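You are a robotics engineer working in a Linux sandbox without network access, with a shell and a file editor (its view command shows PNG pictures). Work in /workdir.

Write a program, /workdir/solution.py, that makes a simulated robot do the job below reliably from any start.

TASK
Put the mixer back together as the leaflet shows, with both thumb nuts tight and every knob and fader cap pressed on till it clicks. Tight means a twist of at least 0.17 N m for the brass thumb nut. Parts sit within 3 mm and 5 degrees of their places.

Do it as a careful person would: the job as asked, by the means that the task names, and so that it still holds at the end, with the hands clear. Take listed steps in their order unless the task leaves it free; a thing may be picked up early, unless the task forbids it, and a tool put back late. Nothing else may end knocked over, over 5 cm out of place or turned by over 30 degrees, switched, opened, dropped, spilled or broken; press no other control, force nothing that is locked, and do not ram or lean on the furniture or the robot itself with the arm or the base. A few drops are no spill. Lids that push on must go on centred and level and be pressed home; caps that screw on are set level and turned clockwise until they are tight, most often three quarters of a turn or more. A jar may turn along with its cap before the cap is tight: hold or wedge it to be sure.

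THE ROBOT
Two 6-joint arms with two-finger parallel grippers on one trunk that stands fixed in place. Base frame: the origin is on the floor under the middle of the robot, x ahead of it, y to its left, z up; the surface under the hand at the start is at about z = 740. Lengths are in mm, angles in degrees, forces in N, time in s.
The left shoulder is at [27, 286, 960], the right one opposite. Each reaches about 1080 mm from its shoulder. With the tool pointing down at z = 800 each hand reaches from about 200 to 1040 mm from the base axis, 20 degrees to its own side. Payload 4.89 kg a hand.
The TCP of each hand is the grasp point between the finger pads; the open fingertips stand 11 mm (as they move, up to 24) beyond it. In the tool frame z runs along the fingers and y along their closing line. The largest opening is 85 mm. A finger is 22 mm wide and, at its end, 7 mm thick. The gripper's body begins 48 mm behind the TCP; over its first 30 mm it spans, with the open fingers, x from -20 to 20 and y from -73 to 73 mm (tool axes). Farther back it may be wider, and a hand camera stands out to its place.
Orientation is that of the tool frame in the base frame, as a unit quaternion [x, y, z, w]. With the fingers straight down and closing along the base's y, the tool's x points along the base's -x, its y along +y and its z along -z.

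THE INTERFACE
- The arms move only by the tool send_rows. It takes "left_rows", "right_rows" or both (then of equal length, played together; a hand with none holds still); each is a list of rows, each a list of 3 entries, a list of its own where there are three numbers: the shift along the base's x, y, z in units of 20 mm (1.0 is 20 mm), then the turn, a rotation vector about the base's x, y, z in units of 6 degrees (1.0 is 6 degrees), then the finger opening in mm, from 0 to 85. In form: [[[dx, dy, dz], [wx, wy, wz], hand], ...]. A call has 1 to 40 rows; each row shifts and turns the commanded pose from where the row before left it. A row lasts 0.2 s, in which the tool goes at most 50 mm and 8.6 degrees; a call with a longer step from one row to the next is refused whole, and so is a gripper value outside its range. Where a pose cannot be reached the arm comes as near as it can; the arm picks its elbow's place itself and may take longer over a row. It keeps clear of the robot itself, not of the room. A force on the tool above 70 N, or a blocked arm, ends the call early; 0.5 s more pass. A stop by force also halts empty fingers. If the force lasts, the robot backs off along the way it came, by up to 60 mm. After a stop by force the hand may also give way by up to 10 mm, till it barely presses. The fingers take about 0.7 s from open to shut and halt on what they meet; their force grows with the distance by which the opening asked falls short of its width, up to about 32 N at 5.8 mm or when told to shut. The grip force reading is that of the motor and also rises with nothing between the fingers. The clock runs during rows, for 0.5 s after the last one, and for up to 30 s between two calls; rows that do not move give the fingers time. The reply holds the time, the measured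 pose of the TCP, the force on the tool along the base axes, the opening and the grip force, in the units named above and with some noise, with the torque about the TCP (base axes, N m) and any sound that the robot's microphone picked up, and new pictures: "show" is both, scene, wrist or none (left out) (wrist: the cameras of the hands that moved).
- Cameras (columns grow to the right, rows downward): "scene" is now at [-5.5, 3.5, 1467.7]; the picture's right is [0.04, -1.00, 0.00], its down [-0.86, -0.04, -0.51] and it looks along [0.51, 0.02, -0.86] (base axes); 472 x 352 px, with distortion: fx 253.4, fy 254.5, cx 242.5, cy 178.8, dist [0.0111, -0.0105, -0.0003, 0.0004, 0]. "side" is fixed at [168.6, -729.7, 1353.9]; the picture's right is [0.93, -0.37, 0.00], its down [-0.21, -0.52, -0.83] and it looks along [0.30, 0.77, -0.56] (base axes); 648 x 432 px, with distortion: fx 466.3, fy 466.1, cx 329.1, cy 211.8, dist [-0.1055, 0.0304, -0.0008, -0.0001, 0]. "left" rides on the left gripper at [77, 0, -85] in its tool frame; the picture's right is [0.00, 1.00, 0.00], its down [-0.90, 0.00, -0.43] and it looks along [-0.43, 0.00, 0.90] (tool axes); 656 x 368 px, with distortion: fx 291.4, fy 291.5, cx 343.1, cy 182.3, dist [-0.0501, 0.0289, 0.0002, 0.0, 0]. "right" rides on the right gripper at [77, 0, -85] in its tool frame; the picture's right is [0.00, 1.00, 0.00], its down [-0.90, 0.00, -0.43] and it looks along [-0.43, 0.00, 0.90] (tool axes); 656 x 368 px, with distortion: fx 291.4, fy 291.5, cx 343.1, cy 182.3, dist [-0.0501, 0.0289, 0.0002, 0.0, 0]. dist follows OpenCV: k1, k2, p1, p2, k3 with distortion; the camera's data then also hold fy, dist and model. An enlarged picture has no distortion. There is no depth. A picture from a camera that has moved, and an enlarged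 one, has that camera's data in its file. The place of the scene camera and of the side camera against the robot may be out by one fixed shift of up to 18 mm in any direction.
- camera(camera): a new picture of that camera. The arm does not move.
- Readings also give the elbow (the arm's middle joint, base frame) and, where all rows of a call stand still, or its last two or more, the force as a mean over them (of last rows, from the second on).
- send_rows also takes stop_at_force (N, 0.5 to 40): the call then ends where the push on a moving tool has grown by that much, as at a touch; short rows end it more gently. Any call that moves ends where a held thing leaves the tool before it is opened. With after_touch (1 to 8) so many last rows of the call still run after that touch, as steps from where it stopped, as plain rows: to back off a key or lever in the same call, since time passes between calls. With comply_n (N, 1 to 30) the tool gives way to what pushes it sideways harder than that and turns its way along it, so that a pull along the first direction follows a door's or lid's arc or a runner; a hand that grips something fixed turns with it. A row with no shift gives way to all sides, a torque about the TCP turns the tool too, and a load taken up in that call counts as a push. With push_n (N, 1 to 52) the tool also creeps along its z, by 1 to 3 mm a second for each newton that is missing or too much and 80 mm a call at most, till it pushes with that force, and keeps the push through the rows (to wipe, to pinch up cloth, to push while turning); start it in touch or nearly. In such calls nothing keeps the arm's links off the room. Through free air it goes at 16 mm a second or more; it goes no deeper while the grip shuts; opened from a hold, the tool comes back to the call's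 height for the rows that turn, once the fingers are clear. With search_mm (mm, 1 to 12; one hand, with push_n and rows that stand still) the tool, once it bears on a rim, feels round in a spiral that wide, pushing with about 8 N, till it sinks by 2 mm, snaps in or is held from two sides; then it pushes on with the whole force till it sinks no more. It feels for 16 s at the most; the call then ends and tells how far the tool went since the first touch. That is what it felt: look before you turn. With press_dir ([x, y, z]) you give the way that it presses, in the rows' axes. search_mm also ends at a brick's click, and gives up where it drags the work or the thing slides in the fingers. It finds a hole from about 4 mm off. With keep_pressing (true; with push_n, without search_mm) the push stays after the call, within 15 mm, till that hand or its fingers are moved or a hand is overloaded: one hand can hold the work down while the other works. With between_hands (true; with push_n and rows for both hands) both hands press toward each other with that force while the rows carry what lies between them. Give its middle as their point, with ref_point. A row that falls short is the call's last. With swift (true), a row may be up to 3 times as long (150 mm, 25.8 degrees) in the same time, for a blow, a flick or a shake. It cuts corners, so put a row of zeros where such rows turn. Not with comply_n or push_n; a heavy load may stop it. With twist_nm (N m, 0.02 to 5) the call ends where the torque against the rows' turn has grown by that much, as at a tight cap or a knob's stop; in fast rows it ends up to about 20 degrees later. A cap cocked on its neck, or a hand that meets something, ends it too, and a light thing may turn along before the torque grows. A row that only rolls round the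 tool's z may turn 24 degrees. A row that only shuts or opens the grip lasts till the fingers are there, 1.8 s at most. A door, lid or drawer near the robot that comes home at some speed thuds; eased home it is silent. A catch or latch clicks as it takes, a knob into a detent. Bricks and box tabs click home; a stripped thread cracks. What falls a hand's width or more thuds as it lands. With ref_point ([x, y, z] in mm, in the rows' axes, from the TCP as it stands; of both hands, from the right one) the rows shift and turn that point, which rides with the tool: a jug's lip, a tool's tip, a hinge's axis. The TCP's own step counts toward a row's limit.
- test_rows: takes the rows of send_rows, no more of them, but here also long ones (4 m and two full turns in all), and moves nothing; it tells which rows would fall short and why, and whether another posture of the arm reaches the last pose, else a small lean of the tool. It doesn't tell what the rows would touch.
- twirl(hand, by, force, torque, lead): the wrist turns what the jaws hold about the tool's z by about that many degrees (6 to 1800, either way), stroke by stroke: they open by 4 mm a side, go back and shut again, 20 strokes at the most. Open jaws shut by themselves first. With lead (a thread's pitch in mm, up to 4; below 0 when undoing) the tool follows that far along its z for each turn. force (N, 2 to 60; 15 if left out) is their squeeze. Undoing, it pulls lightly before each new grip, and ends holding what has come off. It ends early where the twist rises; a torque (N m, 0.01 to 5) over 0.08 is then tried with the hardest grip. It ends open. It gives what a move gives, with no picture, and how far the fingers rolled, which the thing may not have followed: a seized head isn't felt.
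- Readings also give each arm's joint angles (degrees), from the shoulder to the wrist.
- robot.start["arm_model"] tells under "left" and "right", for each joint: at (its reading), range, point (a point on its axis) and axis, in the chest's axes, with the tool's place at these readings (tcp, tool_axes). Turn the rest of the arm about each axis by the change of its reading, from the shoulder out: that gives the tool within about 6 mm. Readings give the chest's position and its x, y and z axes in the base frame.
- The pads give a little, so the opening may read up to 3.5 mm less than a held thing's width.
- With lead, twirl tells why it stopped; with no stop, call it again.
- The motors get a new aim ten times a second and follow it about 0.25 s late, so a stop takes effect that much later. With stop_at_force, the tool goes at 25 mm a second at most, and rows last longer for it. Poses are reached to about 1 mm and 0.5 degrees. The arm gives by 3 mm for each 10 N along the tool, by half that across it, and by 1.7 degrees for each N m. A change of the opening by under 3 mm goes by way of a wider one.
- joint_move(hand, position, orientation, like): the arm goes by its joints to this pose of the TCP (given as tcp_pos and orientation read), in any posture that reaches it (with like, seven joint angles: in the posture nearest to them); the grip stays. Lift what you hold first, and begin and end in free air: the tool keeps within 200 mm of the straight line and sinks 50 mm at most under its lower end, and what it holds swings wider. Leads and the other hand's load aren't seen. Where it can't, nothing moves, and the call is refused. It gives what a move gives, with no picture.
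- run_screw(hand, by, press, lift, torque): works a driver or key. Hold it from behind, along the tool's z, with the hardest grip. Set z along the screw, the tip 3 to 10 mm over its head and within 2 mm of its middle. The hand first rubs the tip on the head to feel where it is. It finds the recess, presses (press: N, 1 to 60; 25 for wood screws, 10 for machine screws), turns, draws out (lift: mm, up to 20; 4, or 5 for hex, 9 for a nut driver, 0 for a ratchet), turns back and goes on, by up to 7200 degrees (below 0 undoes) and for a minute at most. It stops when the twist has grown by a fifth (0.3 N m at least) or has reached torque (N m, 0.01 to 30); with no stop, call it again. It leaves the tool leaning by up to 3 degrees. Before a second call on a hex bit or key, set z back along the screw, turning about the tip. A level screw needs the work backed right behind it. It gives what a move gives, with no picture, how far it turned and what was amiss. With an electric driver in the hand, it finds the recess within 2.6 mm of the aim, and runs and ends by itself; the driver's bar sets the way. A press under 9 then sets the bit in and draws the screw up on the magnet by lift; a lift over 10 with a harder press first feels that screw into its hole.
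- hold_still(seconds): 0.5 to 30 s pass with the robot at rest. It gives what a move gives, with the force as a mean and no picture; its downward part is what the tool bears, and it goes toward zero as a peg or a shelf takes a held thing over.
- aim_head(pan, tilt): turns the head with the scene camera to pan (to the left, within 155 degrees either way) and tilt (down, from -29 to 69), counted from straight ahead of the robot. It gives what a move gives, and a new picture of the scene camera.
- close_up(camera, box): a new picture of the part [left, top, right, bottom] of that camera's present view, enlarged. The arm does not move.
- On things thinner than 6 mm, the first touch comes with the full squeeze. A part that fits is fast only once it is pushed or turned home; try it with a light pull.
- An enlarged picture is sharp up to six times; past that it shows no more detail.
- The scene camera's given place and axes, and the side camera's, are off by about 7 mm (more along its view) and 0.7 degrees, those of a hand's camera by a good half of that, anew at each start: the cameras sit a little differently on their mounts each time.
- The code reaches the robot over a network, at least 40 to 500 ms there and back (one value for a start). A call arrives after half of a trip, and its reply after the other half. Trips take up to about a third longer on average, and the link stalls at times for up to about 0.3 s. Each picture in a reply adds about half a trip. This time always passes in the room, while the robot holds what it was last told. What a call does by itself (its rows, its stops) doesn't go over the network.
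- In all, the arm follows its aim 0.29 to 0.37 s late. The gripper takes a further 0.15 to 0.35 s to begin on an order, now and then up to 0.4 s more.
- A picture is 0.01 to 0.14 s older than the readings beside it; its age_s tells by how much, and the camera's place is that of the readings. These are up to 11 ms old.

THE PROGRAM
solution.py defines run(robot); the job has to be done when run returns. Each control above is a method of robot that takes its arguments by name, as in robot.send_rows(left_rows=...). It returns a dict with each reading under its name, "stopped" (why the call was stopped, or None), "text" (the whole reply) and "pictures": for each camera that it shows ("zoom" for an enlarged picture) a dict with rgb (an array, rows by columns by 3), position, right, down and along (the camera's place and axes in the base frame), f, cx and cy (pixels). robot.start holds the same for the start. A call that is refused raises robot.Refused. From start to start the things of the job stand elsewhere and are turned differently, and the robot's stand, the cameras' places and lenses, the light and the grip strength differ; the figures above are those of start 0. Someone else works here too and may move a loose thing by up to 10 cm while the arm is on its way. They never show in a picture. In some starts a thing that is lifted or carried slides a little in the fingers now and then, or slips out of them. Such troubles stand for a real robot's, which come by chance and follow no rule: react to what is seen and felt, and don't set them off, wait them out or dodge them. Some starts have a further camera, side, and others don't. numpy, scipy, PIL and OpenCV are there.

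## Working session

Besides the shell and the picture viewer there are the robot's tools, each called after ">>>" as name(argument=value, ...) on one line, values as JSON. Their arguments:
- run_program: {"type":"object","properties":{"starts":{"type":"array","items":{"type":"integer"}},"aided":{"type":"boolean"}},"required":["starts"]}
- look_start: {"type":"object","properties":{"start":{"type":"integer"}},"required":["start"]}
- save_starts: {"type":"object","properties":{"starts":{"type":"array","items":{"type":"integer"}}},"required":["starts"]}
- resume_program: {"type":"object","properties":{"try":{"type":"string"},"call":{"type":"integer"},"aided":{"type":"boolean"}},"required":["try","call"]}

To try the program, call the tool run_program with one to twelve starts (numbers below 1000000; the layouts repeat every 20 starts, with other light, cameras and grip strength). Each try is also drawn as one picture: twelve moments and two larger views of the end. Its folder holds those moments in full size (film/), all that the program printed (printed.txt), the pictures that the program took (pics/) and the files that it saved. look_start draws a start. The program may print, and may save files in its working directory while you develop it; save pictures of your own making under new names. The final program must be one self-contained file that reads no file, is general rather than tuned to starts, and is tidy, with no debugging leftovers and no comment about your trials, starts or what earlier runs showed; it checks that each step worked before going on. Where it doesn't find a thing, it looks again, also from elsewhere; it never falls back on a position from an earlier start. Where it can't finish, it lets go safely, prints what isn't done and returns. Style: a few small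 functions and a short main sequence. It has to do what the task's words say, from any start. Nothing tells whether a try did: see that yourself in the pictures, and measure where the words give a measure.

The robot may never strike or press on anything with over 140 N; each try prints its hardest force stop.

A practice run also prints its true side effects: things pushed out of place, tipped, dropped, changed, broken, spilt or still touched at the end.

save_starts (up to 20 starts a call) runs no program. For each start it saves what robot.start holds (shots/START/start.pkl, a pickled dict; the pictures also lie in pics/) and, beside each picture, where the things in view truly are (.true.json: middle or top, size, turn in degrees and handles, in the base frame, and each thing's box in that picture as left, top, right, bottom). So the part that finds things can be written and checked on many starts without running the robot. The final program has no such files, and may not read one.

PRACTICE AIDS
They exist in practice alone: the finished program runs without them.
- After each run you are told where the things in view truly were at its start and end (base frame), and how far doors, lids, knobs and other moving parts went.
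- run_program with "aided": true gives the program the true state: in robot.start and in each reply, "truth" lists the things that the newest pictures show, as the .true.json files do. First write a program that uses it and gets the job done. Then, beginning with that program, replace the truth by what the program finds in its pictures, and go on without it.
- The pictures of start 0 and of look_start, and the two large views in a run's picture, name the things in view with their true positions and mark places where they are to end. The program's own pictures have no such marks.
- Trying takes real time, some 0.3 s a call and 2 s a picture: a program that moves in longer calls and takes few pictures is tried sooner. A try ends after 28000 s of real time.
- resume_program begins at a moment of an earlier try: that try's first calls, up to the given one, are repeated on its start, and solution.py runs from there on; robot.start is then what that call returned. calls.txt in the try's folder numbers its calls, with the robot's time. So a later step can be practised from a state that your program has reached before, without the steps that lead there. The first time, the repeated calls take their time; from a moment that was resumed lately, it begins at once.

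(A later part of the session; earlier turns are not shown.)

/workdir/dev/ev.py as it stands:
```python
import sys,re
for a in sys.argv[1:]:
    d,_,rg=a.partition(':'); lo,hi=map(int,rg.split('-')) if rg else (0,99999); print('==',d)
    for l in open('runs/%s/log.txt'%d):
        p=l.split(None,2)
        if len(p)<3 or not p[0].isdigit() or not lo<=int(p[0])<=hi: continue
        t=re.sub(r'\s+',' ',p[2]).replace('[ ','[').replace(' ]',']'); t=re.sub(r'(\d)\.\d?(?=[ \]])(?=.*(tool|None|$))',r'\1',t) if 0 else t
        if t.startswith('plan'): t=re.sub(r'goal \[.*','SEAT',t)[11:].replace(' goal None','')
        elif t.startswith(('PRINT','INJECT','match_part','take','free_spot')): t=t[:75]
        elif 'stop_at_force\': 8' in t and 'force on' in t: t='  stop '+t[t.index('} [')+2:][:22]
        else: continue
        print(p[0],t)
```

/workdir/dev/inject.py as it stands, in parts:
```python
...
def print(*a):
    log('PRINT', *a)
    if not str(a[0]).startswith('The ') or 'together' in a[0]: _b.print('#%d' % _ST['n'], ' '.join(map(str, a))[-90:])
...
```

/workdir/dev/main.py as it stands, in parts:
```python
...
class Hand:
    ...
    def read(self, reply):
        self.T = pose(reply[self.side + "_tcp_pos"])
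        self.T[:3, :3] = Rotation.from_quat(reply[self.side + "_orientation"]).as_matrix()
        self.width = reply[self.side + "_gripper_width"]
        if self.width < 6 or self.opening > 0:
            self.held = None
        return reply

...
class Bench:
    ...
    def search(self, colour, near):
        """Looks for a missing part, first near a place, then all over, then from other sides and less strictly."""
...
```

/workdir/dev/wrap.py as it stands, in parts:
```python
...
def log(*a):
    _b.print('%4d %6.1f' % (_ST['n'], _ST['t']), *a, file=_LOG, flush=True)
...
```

>>> run_program(starts=[100,103,108,109,110,111,112,113,114,115], aided=true)

```text
start 100: the program ran to its end; ended at 2305 s after 1143 calls; force stops 1, the hardest at 70 N; side effects: none; picture: runs/025_start100/film.png
truly, at the start (base frame, mm): open mixer middle [424.0, 18.0, 770.0], turned 179.0 degrees; mixer faceplate middle [450.0, 265.0, 751.0], turned -85.0 degrees; brass thumb nut middle [677.0, -229.0, 747.0], turned -30.0 degrees; brass thumb nut middle [561.0, -244.0, 747.0], turned -92.0 degrees; red mixer knob middle [267.0, 102.0, 749.0], turned -161.0 degrees; red mixer knob middle [303.0, -179.0, 749.0], turned -179.0 degrees; red mixer knob middle [222.0, -153.0, 749.0], turned 157.0 degrees; red mixer knob middle [359.0, -147.0, 749.0], turned -145.0 degrees; blue mixer knob middle [625.0, -146.0, 749.0], turned 62.0 degrees; blue mixer knob middle [217.0, -263.0, 749.0], turned 10.0 degrees; blue mixer knob middle [583.0, -36.0, 749.0], turned -50.0 degrees; blue mixer knob middle [424.0, -159.0, 749.0], turned 38.0 degrees; green mixer knob middle [281.0, -92.0, 749.0], turned 104.0 degrees; green mixer knob middle [559.0, -204.0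, 749.0], turned -134.0 degrees; green mixer knob middle [488.0, -145.0, 749.0], turned 84.0 degrees; green mixer knob middle [496.0, -180.0, 749.0], turned 11.0 degrees
truly, at the end (base frame, mm): open mixer middle [424.0, 18.0, 770.0], turned 180.0 degrees; mixer faceplate middle [423.0, 19.0, 795.0], turned 180.0 degrees; brass thumb nut middle [677.0, -229.0, 747.0], turned -30.0 degrees; brass thumb nut middle [561.0, -244.0, 747.0], turned -92.0 degrees; red mixer knob middle [442.0, -57.0, 797.0], turned 178.0 degrees; red mixer knob middle [480.0, -57.0, 797.0], turned 179.0 degrees; red mixer knob middle [404.0, -57.0, 797.0], turned 178.0 degrees; red mixer knob middle [366.0, -57.0, 797.0], turned 178.0 degrees; blue mixer knob middle [480.0, -24.0, 798.0], turned -180.0 degrees; blue mixer knob middle [366.0, -24.0, 797.0], turned -180.0 degrees; blue mixer knob middle [404.0, -24.0, 797.0], turned -180.0 degrees; blue mixer knob middle [442.0, -24.0, 797.0], turned 179.0 degrees; green mixer knob middle [481.0, 9.0, 797.0], turned 180.0 degrees; green mixer knob middle [443.0, 9.0, 797.0], turned -179.0 degrees; green mixer knob middle [428.0, -37.0, 796.0], turned 154.0 degrees; green mixer knob middle [405.0, 9.0, 797.0], turned 178.0 degrees
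#1142                   ^^^^^^^^^^^^^^^^^^^^^^^^^^^^^^^^^^^^^^^
RuntimeError: practice time cap

start 103: the program ran to its end; ended at 2149 s after 895 calls; force stops 0; side effects: none; picture: runs/025_start103/film.png
truly, at the start (base frame, mm): open mixer middle [832.0, 118.0, 770.0], turned -92.0 degrees; mixer faceplate middle [792.0, 356.0, 751.0], turned -91.0 degrees; brass thumb nut middle [1056.0, -133.0, 747.0], turned -82.0 degrees; brass thumb nut middle [880.0, -58.0, 747.0], turned 81.0 degrees; red mixer knob middle [781.0, -105.0, 749.0], turned -154.0 degrees; red mixer knob middle [903.0, -15.0, 749.0], turned -158.0 degrees; red mixer knob middle [682.0, -64.0, 749.0], turned -179.0 degrees; red mixer knob middle [801.0, -67.0, 749.0], turned -167.0 degrees; blue mixer knob middle [741.0, -162.0, 749.0], turned -28.0 degrees; blue mixer knob middle [932.0, -201.0, 749.0], turned -62.0 degrees; blue mixer knob middle [1018.0, -203.0, 749.0], turned 167.0 degrees; blue mixer knob middle [889.0, -186.0, 749.0], turned 175.0 degrees; green mixer knob middle [736.0, -25.0, 749.0], turned 102.0 degrees; green mixer knob middle [946.0, -158.0, 749.0], turned 97.0 degrees; green mixer knob middle [810.0, -144.0, 749.0], turned -176.0 degrees; green mixer knob middle [942.0, -14.0, 749.0], turned -126.0 degrees
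truly, at the end (base frame, mm): open mixer middle [792.0, 119.0, 770.0], turned -92.0 degrees; mixer faceplate middle [792.0, 119.0, 795.0], turned -92.0 degrees; brass thumb nut middle [901.0, 116.0, 794.0], turned -118.0 degrees; brass thumb nut middle [680.0, 123.0, 794.0], turned 50.0 degrees; red mixer knob middle [869.0, 174.0, 797.0], turned -93.0 degrees; red mixer knob middle [865.0, 60.0, 797.0], turned -92.0 degrees; red mixer knob middle [866.0, 98.0, 797.0], turned -92.0 degrees; red mixer knob middle [867.0, 136.0, 797.0], turned -91.0 degrees; blue mixer knob middle [836.0, 175.0, 797.0], turned -94.0 degrees; blue mixer knob middle [832.0, 61.0, 797.0], turned -94.0 degrees; blue mixer knob middle [833.0, 99.0, 797.0], turned -94.0 degrees; blue mixer knob middle [834.0, 137.0, 797.0], turned -93.0 degrees; green mixer knob middle [803.0, 176.0, 797.0], turned -91.0 degrees; green mixer knob middle [800.0, 100.0, 797.0], turned -92.0 degrees; green mixer knob middle [801.0, 138.0, 797.0], turned -91.0 degrees; green mixer knob middle [799.0, 62.0, 797.0], turned -91.0 degrees
#894 The mixer is together.

start 108: the program ran to its end; ended at 1165 s after 595 calls; force stops 0; side effects: none; picture: runs/025_start108/film.png
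truly, at the start (base frame, mm): open mixer middle [475.0, 160.0, 770.0], turned -90.0 degrees; mixer faceplate middle [470.0, 370.0, 751.0], turned -91.0 degrees; brass thumb nut middle [504.0, -55.0, 747.0], turned 24.0 degrees; brass thumb nut middle [365.0, -65.0, 747.0], turned -170.0 degrees; red mixer knob middle [351.0, 9.0, 749.0], turned -12.0 degrees; red mixer knob middle [295.0, 69.0, 749.0], turned -22.0 degrees; red mixer knob middle [537.0, -121.0, 749.0], turned 20.0 degrees; red mixer knob middle [528.0, -3.0, 749.0], turned 123.0 degrees; blue mixer knob middle [396.0, -107.0, 749.0], turned 156.0 degrees; blue mixer knob middle [431.0, -13.0, 749.0], turned -119.0 degrees; blue mixer knob middle [440.0, -73.0, 749.0], turned 72.0 degrees; blue mixer knob middle [480.0, -1.0, 749.0], turned -132.0 degrees; green mixer knob middle [763.0, -49.0, 749.0], turned 98.0 degrees; green mixer knob middle [599.0, -11.0, 749.0], turned -107.0 degrees; green mixer knob middle [332.0, -142.0, 749.0], turned 166.0 degrees; green mixer knob middle [639.0, 283.0, 749.0], turned 11.0 degrees
truly, at the end (base frame, mm): open mixer middle [475.0, 159.0, 770.0], turned -90.0 degrees; mixer faceplate middle [474.0, 160.0, 795.0], turned -90.0 degrees; brass thumb nut middle [504.0, -55.0, 747.0], turned 24.0 degrees; brass thumb nut middle [365.0, -65.0, 747.0], turned -170.0 degrees; red mixer knob middle [550.0, 178.0, 797.0], turned -90.0 degrees; red mixer knob middle [550.0, 216.0, 797.0], turned -91.0 degrees; red mixer knob middle [550.0, 140.0, 797.0], turned -90.0 degrees; red mixer knob middle [549.0, 102.0, 797.0], turned -89.0 degrees; blue mixer knob middle [517.0, 140.0, 797.0], turned -90.0 degrees; blue mixer knob middle [517.0, 216.0, 797.0],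 turned -90.0 degrees; blue mixer knob middle [516.0, 102.0, 797.0], turned -90.0 degrees; blue mixer knob middle [517.0, 178.0, 797.0], turned -89.0 degrees; green mixer knob middle [484.0, 140.0, 797.0], turned -90.0 degrees; green mixer knob middle [484.0, 216.0, 797.0], turned -89.0 degrees; green mixer knob middle [484.0, 178.0, 797.0], turned -90.0 degrees; green mixer knob middle [483.0, 102.0, 797.0], turned -88.0 degrees
#594 The mixer is together.

start 109: the program ran to its end; ended at 1430 s after 772 calls; force stops 0; side effects: none; picture: runs/025_start109/film.png
truly, at the start (base frame, mm): open mixer middle [492.0, 197.0, 770.0], turned -86.0 degrees; mixer faceplate middle [479.0, 431.0, 751.0], turned -94.0 degrees; brass thumb nut middle [628.0, -37.0, 747.0], turned 56.0 degrees; brass thumb nut middle [503.0, -112.0, 747.0], turned -96.0 degrees; red mixer knob middle [322.0, 110.0, 749.0], turned -52.0 degrees; red mixer knob middle [613.0, -98.0, 749.0], turned -94.0 degrees; red mixer knob middle [503.0, -56.0, 749.0], turned -26.0 degrees; red mixer knob middle [671.0, -70.0, 749.0], turned 142.0 degrees; blue mixer knob middle [298.0, 207.0, 749.0], turned 93.0 degrees; blue mixer knob middle [345.0, 49.0, 749.0], turned 121.0 degrees; blue mixer knob middle [414.0, 31.0, 749.0], turned 101.0 degrees; blue mixer knob middle [296.0, 273.0, 749.0], turned -155.0 degrees; green mixer knob middle [575.0, 64.0, 749.0], turned 95.0 degrees; green mixer knob middle [514.0, 6.0, 749.0], turned -129.0 degrees; green mixer knob middle [341.0, -63.0, 749.0], turned -99.0 degrees; green mixer knob middle [464.0, 52.0, 749.0], turned -78.0 degrees
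truly, at the end (base frame, mm): open mixer middle [492.0, 196.0, 770.0], turned -86.0 degrees; mixer faceplate middle [491.0, 196.0, 795.0], turned -86.0 degrees; brass thumb nut middle [628.0, -37.0, 747.0], turned 56.0 degrees; brass thumb nut middle [503.0, -112.0, 747.0], turned -96.0 degrees; red mixer knob middle [565.0, 221.0, 797.0], turned -86.0 degrees; red mixer knob middle [562.0, 259.0, 797.0], turned -87.0 degrees; red mixer knob middle [571.0, 145.0, 797.0], turned -84.0 degrees; red mixer knob middle [568.0, 183.0, 797.0], turned -84.0 degrees; blue mixer knob middle [538.0, 143.0, 797.0], turned -85.0 degrees; blue mixer knob middle [532.0, 219.0, 797.0], turned -87.0 degrees; blue mixer knob middle [530.0, 256.0, 797.0], turned -85.0 degrees; blue mixer knob middle [535.0, 181.0, 797.0], turned -87.0 degrees; green mixer knob middle [505.0, 140.0, 797.0], turned -87.0 degrees; green mixer knob middle [497.0, 254.0, 797.0], turned -86.0 degrees; green mixer knob middle [500.0, 216.0, 797.0], turned -84.0 degrees; green mixer knob middle [502.0, 178.0, 797.0], turned -86.0 degrees
#771 The mixer is together.

start 110: the program ran to its end; ended at 977 s after 551 calls; force stops 0; side effects: none; picture: runs/025_start110/film.png
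truly, at the start (base frame, mm): open mixer middle [525.0, 101.0, 770.0], turned -91.0 degrees; mixer faceplate middle [546.0, 325.0, 751.0], turned -79.0 degrees; brass thumb nut middle [794.0, -132.0, 747.0], turned -122.0 degrees; brass thumb nut middle [587.0, -133.0, 747.0], turned 4.0 degrees; red mixer knob middle [326.0, -52.0, 749.0], turned 68.0 degrees; red mixer knob middle [631.0, -37.0, 749.0], turned -129.0 degrees; red mixer knob middle [678.0, -203.0, 749.0], turned 112.0 degrees; red mixer knob middle [471.0, -82.0, 749.0], turned -130.0 degrees; blue mixer knob middle [423.0, -75.0, 749.0], turned 42.0 degrees; blue mixer knob middle [414.0, -200.0, 749.0], turned 8.0 degrees; blue mixer knob middle [572.0, -61.0, 749.0], turned 24.0 degrees; blue mixer knob middle [335.0, 144.0, 749.0], turned 57.0 degrees; green mixer knob middle [351.0, -91.0, 749.0], turned -9.0 degrees; green mixer knob middle [363.0, 77.0, 749.0], turned -135.0 degrees; green mixer knob middle [541.0, -141.0, 749.0], turned -54.0 degrees; green mixer knob middle [399.0, -128.0, 749.0], turned 54.0 degrees
truly, at the end (base frame, mm): open mixer middle [525.0, 101.0, 770.0], turned -91.0 degrees; mixer faceplate middle [525.0, 101.0, 795.0], turned -91.0 degrees; brass thumb nut middle [794.0, -132.0, 747.0], turned -122.0 degrees; brass thumb nut middle [587.0, -133.0, 747.0], turned 4.0 degrees; red mixer knob middle [599.0, 43.0, 797.0], turned -90.0 degrees; red mixer knob middle [600.0, 119.0, 797.0], turned -90.0 degrees; red mixer knob middle [600.0, 81.0, 797.0], turned -92.0 degrees; red mixer knob middle [601.0, 156.0, 797.0], turned -91.0 degrees; blue mixer knob middle [567.0, 81.0, 797.0], turned -91.0 degrees; blue mixer knob middle [568.0, 157.0, 797.0],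 turned -89.0 degrees; blue mixer knob middle [567.0, 119.0, 797.0], turned -92.0 degrees; blue mixer knob middle [566.0, 43.0, 797.0], turned -93.0 degrees; green mixer knob middle [534.0, 120.0, 797.0], turned -93.0 degrees; green mixer knob middle [534.0, 82.0, 797.0], turned -93.0 degrees; green mixer knob middle [535.0, 158.0, 797.0], turned -93.0 degrees; green mixer knob middle [533.0, 44.0, 797.0], turned -90.0 degrees
#550 The mixer is together.

start 111: the program ran to its end; ended at 2301 s after 1180 calls; force stops 0; side effects: mx fader0 is still touched; picture: runs/025_start111/film.png
truly, at the start (base frame, mm): open mixer middle [450.0, 174.0, 770.0], turned 90.0 degrees; mixer faceplate middle [553.0, 391.0, 751.0], turned -92.0 degrees; brass thumb nut middle [681.0, 205.0, 747.0], turned -55.0 degrees; brass thumb nut middle [396.0, -135.0, 747.0], turned 175.0 degrees; red mixer knob middle [646.0, -18.0, 749.0], turned 1.0 degrees; red mixer knob middle [599.0, -81.0, 749.0], turned -180.0 degrees; red mixer knob middle [455.0, -1.0, 749.0], turned 138.0 degrees; red mixer knob middle [669.0, -125.0, 749.0], turned -141.0 degrees; blue mixer knob middle [460.0, -42.0, 749.0], turned 43.0 degrees; blue mixer knob middle [350.0, 9.0, 749.0], turned 21.0 degrees; blue mixer knob middle [410.0, -77.0, 749.0], turned -67.0 degrees; blue mixer knob middle [624.0, 217.0, 749.0], turned -108.0 degrees; green mixer knob middle [726.0, -31.0, 749.0], turned 160.0 degrees; green mixer knob middle [572.0, 55.0, 749.0], turned -9.0 degrees; green mixer knob middle [456.0, -145.0, 749.0], turned -4.0 degrees; green mixer knob middle [395.0, 0.0, 749.0], turned -62.0 degrees
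truly, at the end (base frame, mm): open mixer middle [450.0, 174.0, 770.0], turned 90.0 degrees; mixer faceplate middle [450.0, 175.0, 795.0], turned 90.0 degrees; brass thumb nut middle [681.0, 205.0, 747.0], turned -55.0 degrees; brass thumb nut middle [396.0, -135.0, 747.0], turned 175.0 degrees; red mixer knob middle [375.0, 155.0, 797.0], turned 89.0 degrees; red mixer knob middle [375.0, 193.0, 797.0], turned 90.0 degrees; red mixer knob middle [374.0, 117.0, 797.0], turned 90.0 degrees; red mixer knob middle [375.0, 231.0, 797.0], turned 89.0 degrees; blue mixer knob middle [407.0, 117.0, 797.0], turned 89.0 degrees; blue mixer knob middle [394.0, 134.0, 795.0], turned 45.0 degrees; blue mixer knob middle [408.0, 155.0, 797.0], turned 89.0 degrees; blue mixer knob middle [408.0, 193.0, 797.0], turned 88.0 degrees; green mixer knob middle [440.0, 117.0, 797.0], turned 91.0 degrees; green mixer knob middle [472.0, 201.0, 816.0], turned 65.0 degrees; green mixer knob middle [441.0, 155.0, 797.0], turned 90.0 degrees; green mixer knob middle [441.0, 193.0, 797.0], turned 89.0 degrees
#1179                   ^^^^^^^^^^^^^^^^^^^^^^^^^^^^^^^^^^^^^^^
RuntimeError: practice time cap

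start 112: the program ran to its end; ended at 1626 s after 677 calls; force stops 1, the hardest at 70 N; side effects: none; picture: runs/025_start112/film.png
truly, at the start (base frame, mm): open mixer middle [426.0, 167.0, 770.0], turned -90.0 degrees; mixer faceplate middle [389.0, 395.0, 751.0], turned -98.0 degrees; brass thumb nut middle [662.0, -116.0, 747.0], turned -138.0 degrees; brass thumb nut middle [477.0, 26.0, 747.0], turned -74.0 degrees; red mixer knob middle [364.0, -39.0, 749.0], turned 76.0 degrees; red mixer knob middle [263.0, -44.0, 749.0], turned 8.0 degrees; red mixer knob middle [229.0, 91.0, 749.0], turned -68.0 degrees; red mixer knob middle [248.0, -80.0, 749.0], turned -102.0 degrees; blue mixer knob middle [495.0, -51.0, 749.0], turned -140.0 degrees; blue mixer knob middle [417.0, -134.0, 749.0], turned -44.0 degrees; blue mixer knob middle [237.0, 180.0, 749.0], turned 145.0 degrees; blue mixer knob middle [303.0, -43.0, 749.0], turned -146.0 degrees; green mixer knob middle [547.0, -82.0, 749.0], turned -14.0 degrees; green mixer knob middle [313.0, -133.0, 749.0], turned 89.0 degrees; green mixer knob middle [545.0, -24.0, 749.0], turned 178.0 degrees; green mixer knob middle [435.0, 28.0, 749.0], turned 55.0 degrees
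truly, at the end (base frame, mm): open mixer middle [425.0, 166.0, 770.0], turned -90.0 degrees; mixer faceplate middle [424.0, 166.0, 795.0], turned -90.0 degrees; brass thumb nut middle [662.0, -116.0, 747.0], turned -138.0 degrees; brass thumb nut middle [477.0, 26.0, 747.0], turned -74.0 degrees; red mixer knob middle [500.0, 147.0, 797.0], turned -91.0 degrees; red mixer knob middle [500.0, 185.0, 797.0], turned -91.0 degrees; red mixer knob middle [500.0, 109.0, 797.0], turned -91.0 degrees; red mixer knob middle [500.0, 223.0, 797.0], turned -90.0 degrees; blue mixer knob middle [467.0, 185.0, 797.0], turned -91.0 degrees; blue mixer knob middle [467.0, 223.0, 797.0], turned -91.0 degrees; blue mixer knob middle [467.0, 109.0, 797.0], turned -91.0 degrees; blue mixer knob middle [467.0, 147.0, 797.0], turned -91.0 degrees; green mixer knob middle [434.0, 223.0, 797.0], turned -89.0 degrees; green mixer knob middle [434.0, 147.0, 797.0], turned -91.0 degrees; green mixer knob middle [434.0, 185.0, 797.0], turned -90.0 degrees; green mixer knob middle [434.0, 109.0, 797.0], turned -90.0 degrees
#676 The mixer is together.

start 113: the program ran to its end; ended at 1313 s after 605 calls; force stops 0; side effects: none; picture: runs/025_start113/film.png
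truly, at the start (base frame, mm): open mixer middle [437.0, 111.0, 770.0], turned -92.0 degrees; mixer faceplate middle [410.0, 333.0, 751.0], turned 82.0 degrees; brass thumb nut middle [598.0, -26.0, 747.0], turned 24.0 degrees; brass thumb nut middle [518.0, -82.0, 747.0], turned -76.0 degrees; red mixer knob middle [551.0, -40.0, 749.0], turned -161.0 degrees; red mixer knob middle [256.0, 81.0, 749.0], turned -131.0 degrees; red mixer knob middle [285.0, -78.0, 749.0], turned -43.0 degrees; red mixer knob middle [391.0, -95.0, 749.0], turned -77.0 degrees; blue mixer knob middle [279.0, -174.0, 749.0], turned -137.0 degrees; blue mixer knob middle [448.0, -100.0, 749.0], turned -27.0 degrees; blue mixer knob middle [666.0, -128.0, 749.0], turned -34.0 degrees; blue mixer knob middle [411.0, -58.0, 749.0], turned -99.0 degrees; green mixer knob middle [646.0, -172.0, 749.0], turned -113.0 degrees; green mixer knob middle [220.0, 5.0, 749.0], turned -173.0 degrees; green mixer knob middle [608.0, -145.0, 749.0], turned -4.0 degrees; green mixer knob middle [384.0, -155.0, 749.0], turned 136.0 degrees
truly, at the end (base frame, mm): open mixer middle [436.0, 110.0, 770.0], turned -92.0 degrees; mixer faceplate middle [436.0, 111.0, 795.0], turned -92.0 degrees; brass thumb nut middle [598.0, -26.0, 747.0], turned 24.0 degrees; brass thumb nut middle [518.0, -82.0, 747.0], turned -76.0 degrees; red mixer knob middle [509.0, 51.0, 797.0], turned -90.0 degrees; red mixer knob middle [512.0, 127.0, 797.0], turned -89.0 degrees; red mixer knob middle [511.0, 89.0, 797.0], turned -93.0 degrees; red mixer knob middle [513.0, 165.0, 797.0], turned -93.0 degrees; blue mixer knob middle [479.0, 128.0, 797.0], turned -90.0 degrees; blue mixer knob middle [478.0, 90.0, 797.0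], turned -93.0 degrees; blue mixer knob middle [476.0, 52.0, 797.0], turned -92.0 degrees; blue mixer knob middle [480.0, 166.0, 797.0], turned -90.0 degrees; green mixer knob middle [447.0, 167.0, 797.0], turned -89.0 degrees; green mixer knob middle [446.0, 129.0, 797.0], turned -91.0 degrees; green mixer knob middle [445.0, 91.0, 797.0], turned -93.0 degrees; green mixer knob middle [443.0, 53.0, 797.0], turned -93.0 degrees
#604 The mixer is together.

start 114: the program ran to its end; ended at 1345 s after 634 calls; force stops 0; side effects: none; picture: runs/025_start114/film.png
truly, at the start (base frame, mm): open mixer middle [552.0, 99.0, 770.0], turned -89.0 degrees; mixer faceplate middle [500.0, 337.0, 751.0], turned 82.0 degrees; brass thumb nut middle [407.0, -50.0, 747.0], turned 146.0 degrees; brass thumb nut middle [481.0, -152.0, 747.0], turned 10.0 degrees; red mixer knob middle [318.0, 102.0, 749.0], turned -108.0 degrees; red mixer knob middle [600.0, -114.0, 749.0], turned 137.0 degrees; red mixer knob middle [351.0, 192.0, 749.0], turned -37.0 degrees; red mixer knob middle [551.0, -40.0, 749.0], turned 116.0 degrees; blue mixer knob middle [640.0, -128.0, 749.0], turned 15.0 degrees; blue mixer knob middle [435.0, -161.0, 749.0], turned 103.0 degrees; blue mixer knob middle [465.0, -39.0, 749.0], turned 37.0 degrees; blue mixer knob middle [364.0, -189.0, 749.0], turned 122.0 degrees; green mixer knob middle [601.0, -34.0, 749.0], turned 80.0 degrees; green mixer knob middle [348.0, -86.0, 749.0], turned 119.0 degrees; green mixer knob middle [364.0, 10.0, 749.0], turned -50.0 degrees; green mixer knob middle [682.0, -49.0, 749.0], turned -34.0 degrees
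truly, at the end (base frame, mm): open mixer middle [552.0, 98.0, 770.0], turned -89.0 degrees; mixer faceplate middle [553.0, 98.0, 795.0], turned -89.0 degrees; brass thumb nut middle [407.0, -50.0, 747.0], turned 146.0 degrees; brass thumb nut middle [481.0, -152.0, 747.0], turned 10.0 degrees; red mixer knob middle [626.0, 156.0, 797.0], turned -89.0 degrees; red mixer knob middle [627.0, 118.0, 797.0], turned -90.0 degrees; red mixer knob middle [628.0, 42.0, 797.0], turned -89.0 degrees; red mixer knob middle [627.0, 80.0, 797.0], turned -89.0 degrees; blue mixer knob middle [593.0, 156.0, 797.0], turned -88.0 degrees; blue mixer knob middle [595.0, 42.0, 797.0], turned -89.0 degrees; blue mixer knob middle [594.0, 118.0, 797.0], turned -89.0 degrees; blue mixer knob middle [594.0, 80.0, 797.0], turned -89.0 degrees; green mixer knob middle [562.0, 41.0, 797.0], turned -90.0 degrees; green mixer knob middle [561.0, 79.0, 797.0], turned -89.0 degrees; green mixer knob middle [560.0, 155.0, 797.0], turned -88.0 degrees; green mixer knob middle [561.0, 117.0, 797.0], turned -90.0 degrees
#633 The mixer is together.

start 115: the program ran to its end; ended at 2306 s after 1013 calls; force stops 0; side effects: none; picture: runs/025_start115/film.png
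truly, at the start (base frame, mm): open mixer middle [476.0, -3.0, 770.0], turned -89.0 degrees; mixer faceplate middle [420.0, 235.0, 751.0], turned -97.0 degrees; brass thumb nut middle [597.0, -175.0, 747.0], turned 70.0 degrees; brass thumb nut middle [664.0, -300.0, 747.0], turned 155.0 degrees; red mixer knob middle [542.0, -340.0, 749.0], turned 1.0 degrees; red mixer knob middle [383.0, -299.0, 749.0], turned -127.0 degrees; red mixer knob middle [301.0, -82.0, 749.0], turned -79.0 degrees; red mixer knob middle [414.0, -241.0, 749.0], turned 176.0 degrees; blue mixer knob middle [620.0, -250.0, 749.0], turned 26.0 degrees; blue mixer knob middle [338.0, -263.0, 749.0], turned 158.0 degrees; blue mixer knob middle [552.0, -189.0, 749.0], turned -118.0 degrees; blue mixer knob middle [587.0, -309.0, 749.0], turned 86.0 degrees; green mixer knob middle [476.0, -173.0, 749.0], turned 69.0 degrees; green mixer knob middle [639.0, 10.0, 749.0], turned 34.0 degrees; green mixer knob middle [345.0, -167.0, 749.0], turned 85.0 degrees; green mixer knob middle [357.0, -207.0, 749.0], turned -89.0 degrees
truly, at the end (base frame, mm): open mixer middle [476.0, -4.0, 770.0], turned -89.0 degrees; mixer faceplate middle [475.0, -3.0, 795.0], turned -89.0 degrees; brass thumb nut middle [597.0, -175.0, 747.0], turned 70.0 degrees; brass thumb nut middle [664.0, -300.0, 747.0], turned 155.0 degrees; red mixer knob middle [551.0, -22.0, 797.0], turned -90.0 degrees; red mixer knob middle [551.0, 16.0, 797.0], turned -91.0 degrees; red mixer knob middle [550.0, 54.0, 797.0], turned -90.0 degrees; red mixer knob middle [551.0, -60.0, 797.0], turned -88.0 degrees; blue mixer knob middle [518.0, -22.0, 797.0], turned -90.0 degrees; blue mixer knob middle [518.0, 16.0, 797.0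], turned -89.0 degrees; blue mixer knob middle [517.0, 54.0, 797.0], turned -88.0 degrees; blue mixer knob middle [518.0, -60.0, 797.0], turned -89.0 degrees; green mixer knob middle [485.0, 15.0, 797.0], turned -89.0 degrees; green mixer knob middle [485.0, -23.0, 797.0], turned -90.0 degrees; green mixer knob middle [502.0, 4.0, 796.0], turned -19.0 degrees; green mixer knob middle [484.0, 53.0, 797.0], turned -91.0 degrees
#1012                   ^^^^^^^^^^^^^^^^^^^^^^^^^^^^^^^^^^^^^^^
RuntimeError: practice time cap
```

```bash
cd /workdir; python3 - <<'E'
from PIL import Image; import glob
fs=sorted(glob.glob('runs/025_start*/leaflet.png')); print(len(fs),Image.open(fs[0]).size)
im=Image.new('RGB',(4*380,3*294))
for k,f in enumerate(fs): im.paste(Image.open(f).resize((380,294),Image.LANCZOS),((k%4)*380,(k//4)*294))
im.save('pics/a.png')
E
```

```text
10 (472, 351)
```

View /workdir/pics/a.png

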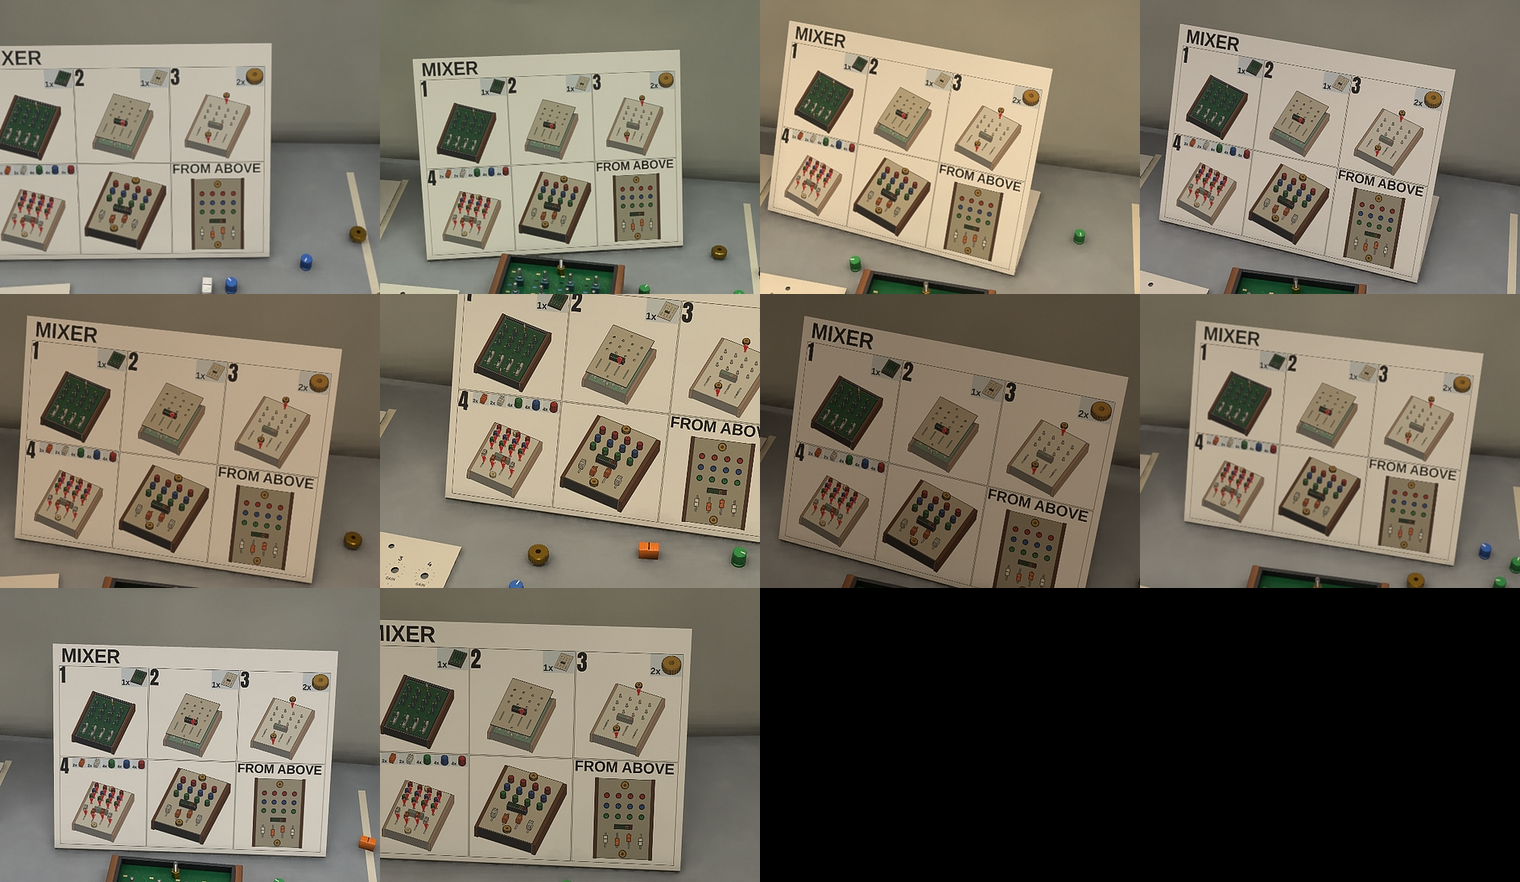

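```bash
cd /workdir; for s in 100 111 115; do echo $s; grep -n INJECT runs/025_start$s/log.txt | awk '{print $2}' | tr '\n' ' '; grep "force on the tool\|70" runs/025_start$s/printed.txt | head -2; python3 dev/ev.py 025_start$s | grep PRINT | cut -c1-80 | awk '{k=$0; sub(/^[0-9]+ /,"",k); if(k==p){n++} else {if(n)print "   x",n; print; n=0}; p=k}' | head -24; done
```

```text
100
105 217 346 501 106 PRINT The red knob at (19, 76.5): it has slipped out of the fingers 
218 PRINT The red knob at (57, 76.5): it has slipped out of the fingers 
347 PRINT The green knob at (-57, 10.5): it has slipped out of the fingers 
367 PRINT The green knob at (-57, 10.5): the fingers do not get round it 
502 PRINT The green knob at (19, 10.5): it has slipped out of the fingers 
522 PRINT The green knob at (19, 10.5): the fingers do not get round it 
   x 5
655 PRINT The green knob at (57, 10.5): the fingers do not get round it 
   x 8
832 PRINT The green knob at (57, 10.5): it does not go on 
963 PRINT The green knob at (57, 10.5): the fingers do not get round it 
   x 8
1140 PRINT The green knob at (57, 10.5): it does not go on 
1142 PRINT ion.py", line 1113, in confirm 
111
103 159 245 688 104 PRINT The red knob at (19, 76.5): it has slipped out of the fingers 
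   x 1
246 PRINT The blue knob at (-19, 43.5): it has slipped out of the fingers 
266 PRINT The blue knob at (-19, 43.5): the fingers do not get round it 
   x 5
429 PRINT The blue knob at (19, 43.5): the fingers did not close on it 
461 PRINT The blue knob at (57, 43.5): the fingers do not get round it 
   x 8
646 PRINT The blue knob at (57, 43.5): it does not go on 
689 PRINT The green knob at (57, 10.5): it has slipped out of the fingers 
1171 PRINT The green knob at (57, 10.5): no loose one is in sight 
1179 PRINT e "solution.py", line 1235, in w 
115
75 133 232 338 712 76 PRINT The red knob at (-57, 76.5): it has slipped out of the fingers 
134 PRINT The red knob at (-19, 76.5): it has slipped out of the fingers 
233 PRINT The blue knob at (-19, 43.5): it has slipped out of the fingers 
339 PRINT The green knob at (19, 10.5): it has slipped out of the fingers 
359 PRINT The green knob at (19, 10.5): the fingers do not get round it 
   x 5
498 PRINT The green knob at (57, 10.5): the fingers do not get round it 
   x 8
675 PRINT The green knob at (57, 10.5): it does not go on 
713 PRINT The orange fader cap at (19, -59.2): it has slipped out of the finger
818 PRINT The green knob at (57, 10.5): the fingers do not get round it 
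   x 8
995 PRINT The green knob at (57, 10.5): it does not go on 
1012 PRINT ion.py", line 1113, in confirm 
```

```bash
cd /workdir; python3 dev/ev.py 025_start115:338-440 025_start111:245-330 | grep -v "^[0-9]* match_part \[" | cut -c1-140 | head -30; grep -h "70 N\|above 70" runs/025_start1{00,12}/log.txt | cut -c1-200; python3 dev/ev.py 025_start111:688-760 | cut -c1-100 | head; grep -c . runs/025_start100/log.txt; awk '$1>=1 && /F \[/' runs/025_start1{00,12}/log.txt | grep -v "force on the tool grew\|grew\|stop_at_force\|push_n\|heard" | cut -c1-200 | head
```

```text
== 025_start115
338 INJECT [487.1 -20. 847.4][-89. -0.1 -0.1] 
339 PRINT The green knob at (19, 10.5): it has slipped out of the fingers 
356 right green at [504.3 4.4 804.4][18. -0. 0.] tool [-87. -0. 0.] w17/29 room -1.3 
359   stop [505.1, -2.4, 829.5] F
359 PRINT The green knob at (19, 10.5): the fingers do not get round it 
376 right green at [504.5 4.3 804.4][18. -0. 0.] tool [93. -0. 0.] w17/29 room -1.2 
379   stop [505.6, -2.9, 829.2] F
379 PRINT The green knob at (19, 10.5): the fingers do not get round it 
396 right green at [504.2 4.4 804.4][18. -0. 0.] tool [-87. 35. 0.] w17/29 room -1.6 
399   stop [505.9, -11.5, 820.7] 
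399 PRINT The green knob at (19, 10.5): the fingers do not get round it 
416 right green at [504.4 4.2 804.4][24. -0. 0.] tool [84. -0. 0.] w17/29 room -2.9 
419   stop [504.2, -2.8, 829.7] F
419 PRINT The green knob at (19, 10.5): the fingers do not get round it 
436 right green at [504.1 4.4 804.4][18. -0. 0.] tool [93. -35. 0.] w17/29 room -1.7 
439   stop [504.6, -11.8, 821.2] 
439 PRINT The green knob at (19, 10.5): the fingers do not get round it 
== 025_start111
245 INJECT [408.1 155.9 846.3][23.5 0.1 -0.4] 
246 PRINT The blue knob at (-19, 43.5): it has slipped out of the fingers 
263 right blue at [400.9 126.8 794.6][132. 90. 0.] tool [-48. 0. 0.] w17/21 room -1.0 
266   stop [394.7, 133.3, 824.3] 
266 PRINT The blue knob at (-19, 43.5): the fingers do not get round it 
283 right blue at [401.2 126.9 794.6][132. 90. 0.] tool [-48. 20. 0.] w17/21 room -0.7 
286   stop [398.2, 130.3, 824.8] 
286 PRINT The blue knob at (-19, 43.5): the fingers do not get round it 
303 right blue at [401. 126.7 794.6][132. 90. 0.] tool [-48. 35. 0.] w17/21 room -0.9 
306   stop [401.2, 127.4, 824.6] 
306 PRINT The blue knob at (-19, 43.5): the fingers do not get round it 
  41   96.1 PRINT The faceplate: stopped in row 1 (left hand): the force on the tool passed its limit at 70 N (the readings are from after the stop); the commanded pose is now the measured one
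== 025_start111
688 INJECT [450.7 217.1 846.6][3.2 -0.3 0.2] 
689 PRINT The green knob at (57, 10.5): it has slipped out of the fingers 
706 match_part None 
742 match_part None 
757 match_part None 
545
  41   96.1     ['move', '_send2'] {} [365.8, 397.2, 767.1] F [-0.2, -0.9, 0.3] w 15.9 the force on the tool passed its limit at 70  
```

```bash
cd /workdir; awk '$1>=30 && $1<=62' runs/025_start112/log.txt | cut -c1-210; grep -n "limit" runs/025_start100/log.txt | cut -c1-220; grep -l "passed its limit" runs/0*/log.txt
```

```text
  30   68.8 measure_mixer None right [423.8 165.2 787. ][-90.   0.  -0.] fix [-1.8 -2.5 -3.1][ 0.2  0.6 -0.2]
  35   82.5 find_plate [388.3 393.9 743.2][-98.3  -0.6  -0.7] 
  37   88.2 see_plate [388.8 394.  741.9][-98.1   0.1   0.1] 
  39   93.0     ['move', '_send2'] {'stop_at_force': 10} [366.2, 397.3, 767.3] F [0.0, -0.7, 0.5] w 40.4  
  41   96.1     ['move', '_send2'] {} [365.8, 397.2, 767.1] F [-0.2, -0.9, 0.3] w 15.9 the force on the tool passed its limit at 70  
  41   96.1 PRINT The faceplate: stopped in row 1 (left hand): the force on the tool passed its limit at 70 N (the readings are from after the stop); the commanded pose is now the measured one
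  43  110.6     ['move', '_send2'] {'stop_at_force': 4} [366.1, 398.2, 767.3] F [0.0, -0.4, -2.6] w 15.9 the force on the tool changed by as much as w 
  58  145.1 measure_mixer None right [423.7 165.4 786.5][-89.8   0.   -0. ] fix [-2.1 -2.8 -2.7][-0.   0.8 -0.2]
185: 389  786.1     ['move', '_send2'] {} [477.7, -21.9, 819.9] F [-0.4, -0.1, 4.4] w 19.0 the force on the tool passed its limit at 70  {'heard': 'pop'}
runs/014_start22/log.txt
runs/017_start40/log.txt
runs/025_start100/log.txt
runs/025_start112/log.txt
```

```bash
cd /workdir; grep -h -B4 -A2 "passed its limit" runs/014_start22/log.txt runs/017_start40/log.txt | cut -c1-200; awk '$1>=380 && $1<=412' runs/025_start100/log.txt | cut -c1-200; grep -h "pop" runs/0*/log.txt | cut -c1-200 | head
```

```text
 245  834.2 confirm None 
 245  834.2 fit_part None =========== blue [-57.   43.5]
 245  834.2 plan Grasp right blue at [ 507.7 -433.   740. ][42.9  0.   0. ] tool [114.9  -0.    0. ] w17 goal [451.2  34.2 787. ][-87.8   0.   -0. ] 
 247  840.9 measure [ 514.8 -435.1  740. ][91.  0.  0.] blue off [ 3.8 -6.4  0. ][48.1  0.   0. ]
 248  842.9     ['take', 'move'] {} [512.5, -434.5, 813.5] F [0.5, 0.8, 1.0] w 29.0 stopped in row 6 (right hand): the force on the tool passed its limit at 70 N (the readings are from after the stop)
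 248  842.9 PRINT The blue knob: stopped in row 6 (right hand): the force on the tool passed its limit at 70 N (the readings are from after the stop); the commanded pose is now the measured one
 252  850.0 scan (array([ 512. , -434.4]),) 11 br0 re0 bl3 gr4 or2 wh2 1457
 252  850.0 plan Grasp right blue at [572.1 -67.3 740. ][-178.1    0.     0. ] tool [1.9 0.  0. ] w17 goal [451.2  34.2 787. ][-87.8   0.   -0. ] 
--
 848 1792.8 examine red [453.9 -74.8 796. ]
 860 1810.5 match_part [446.1 -79.7 795.4][30. 90.  0.] 
 860 1810.5 plan Grasp right red at [446.1 -79.7 795.4][30. 90.  0.] tool [30. -0.  0.] w17 goal None 
 862 1818.0     ['move', '_send2'] {'stop_at_force': 8} [454.3, -75.2, 838.8] F [0.0, 0.2, -0.3] w 28.3  
 863 1820.0     ['move', '_send2'] {'stop_at_force': 8} [454.3, -76.6, 817.9] F [0.4, -1.2, 0.5] w 28.1 stopped in row 6 (right hand): the force on the tool passed its limit at 70 N (the readings are 
 863 1820.0 PRINT The red knob: the fingers met something on their way down
 867 1824.3 scan (array([454.3, -76.6]), 0, -15) 15 br0 re2 bl4 gr4 or2 wh3 284
 384  766.1 match_part [457.  -16.6 795.3][24. 90.  0.] 
 384  766.1 plan Grasp right green at [457.  -16.6 795.3][24. 90.  0.] tool [-21.  20.   0.] w24/28 room -0.2 goal None 
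 386  778.7     ['move', '_send2'] {'stop_at_force': 8} [477.0, -16.4, 839.7] F [-1.2, -0.7, 0.6] w 28.1  
 387  782.4     ['move', '_send2'] {'stop_at_force': 8} [478.1, -18.1, 817.1] F [0.2, -0.5, -0.1] w 28.3 the force on the tool changed by as much as w 
 388  783.9 take None w 22.7 held [11.5 -6.4 27.8][-3.1 69.7 42.1]
 388  783.9 free_spot [257.  -78.6 748.3][24. 90.  0.] 
 389  786.1     ['move', '_send2'] {} [477.7, -21.9, 819.9] F [-0.4, -0.1, 4.4] w 19.0 the force on the tool passed its limit at 70  {'heard': 'pop'}
 390  787.4     ['move', '_send2'] {'stop_at_force': 4} [477.5, -22.1, 820.0] F [-0.2, -0.5, 0.2] w 19.0 the force on the tool changed by as much as w 
 395  794.3 scan (array([476.4, -22.3]), 0, -15) 9 br2 re0 bl0 gr3 or2 wh2 267
 395  794.3 examine green [462.8 -15.6 795.9]
 407  814.4 match_part [458.3 -23.4 795.3][60. 90.  0.] 
 407  814.4 plan Grasp right green at [458.3 -23.4 795.3][60. 90.  0.] tool [15. -0.  0.] w24/31 room 1.2 goal None 
 409  824.8     ['move', '_send2'] {'stop_at_force': 8} [456.6, -18.5, 839.1] F [0.5, -0.3, -0.4] w 31.7  
 410  828.3     ['move', '_send2'] {'stop_at_force': 8} [458.7, -17.2, 815.8] F [1.1, -0.8, 4.4] w 31.6  
 411  830.0 take None w 24.6 held [ 1.  -6.4 19.6][-127.6   89.7  -82.4]
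 411  830.0 free_spot [260.8 -82.7 748.3][60. 90.  0.] 
 529 1402.4     ['move', '_send2'] {} [526.3, -54.7, 845.9] F [0.0, 0.4, 0.2] w 24.0  {'heard': 'pop'}
 695 1318.6     ['move', '_send2'] {} [560.4, -2.0, 845.7] F [-0.2, 0.5, -0.4] w 16.2  {'heard': 'pop, pop'}
 472 1067.4     ['move', '_send2'] {} [520.2, -28.2, 847.6] F [0.1, 0.4, -0.1] w 17.8  {'heard': 'pop'}
 502  978.6     ['move', '_send2'] {} [363.4, 132.9, 846.6] F [-0.2, -0.1, 0.4] w 24.1  {'heard': 'pop'}
 389  786.1     ['move', '_send2'] {} [477.7, -21.9, 819.9] F [-0.4, -0.1, 4.4] w 19.0 the force on the tool passed its limit at 70  {'heard': 'pop'}
```

```bash
cd /workdir; cat > dev/t28.py <<'E'
import re,glob,numpy as np
R=[]
for d in sorted(glob.glob('runs/02[135]_start*')):
    L=open(d+'/log.txt').read().split('\n'); last=None
    for i,l in enumerate(L):
        m=re.search(r'plan Grasp \w+ (\w+) at \[(.*?)\].*room (\S+)',l)
        if m and float(m.group(2).split()[2])>780:
            out='ok'
            for k in L[i+1:i+12]:
                if 'PRINT' in k or 'pop' in k: out='fail' if 'PRINT' in k else 'pop'; break
                if 'examine' in k or 'plan Grasp' in k: break
            R.append((float(m.group(3)),out))
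for lo,hi in ((-9,-1),(-1,0),(0,1),(1,2),(2,3),(3,5),(5,9)):
    r=[o for c,o in R if lo<=c<hi]; print(lo,hi,{o:r.count(o) for o in set(r)})
E
python3 dev/t28.py
```

```text
-9 -1 {'fail': 60, 'pop': 1}
-1 0 {'fail': 14, 'pop': 2}
0 1 {'ok': 3}
1 2 {'fail': 4, 'ok': 9}
2 3 {'fail': 1, 'ok': 11}
3 5 {'fail': 3, 'ok': 22}
5 9 {'fail': 5, 'pop': 1, 'ok': 30}
```

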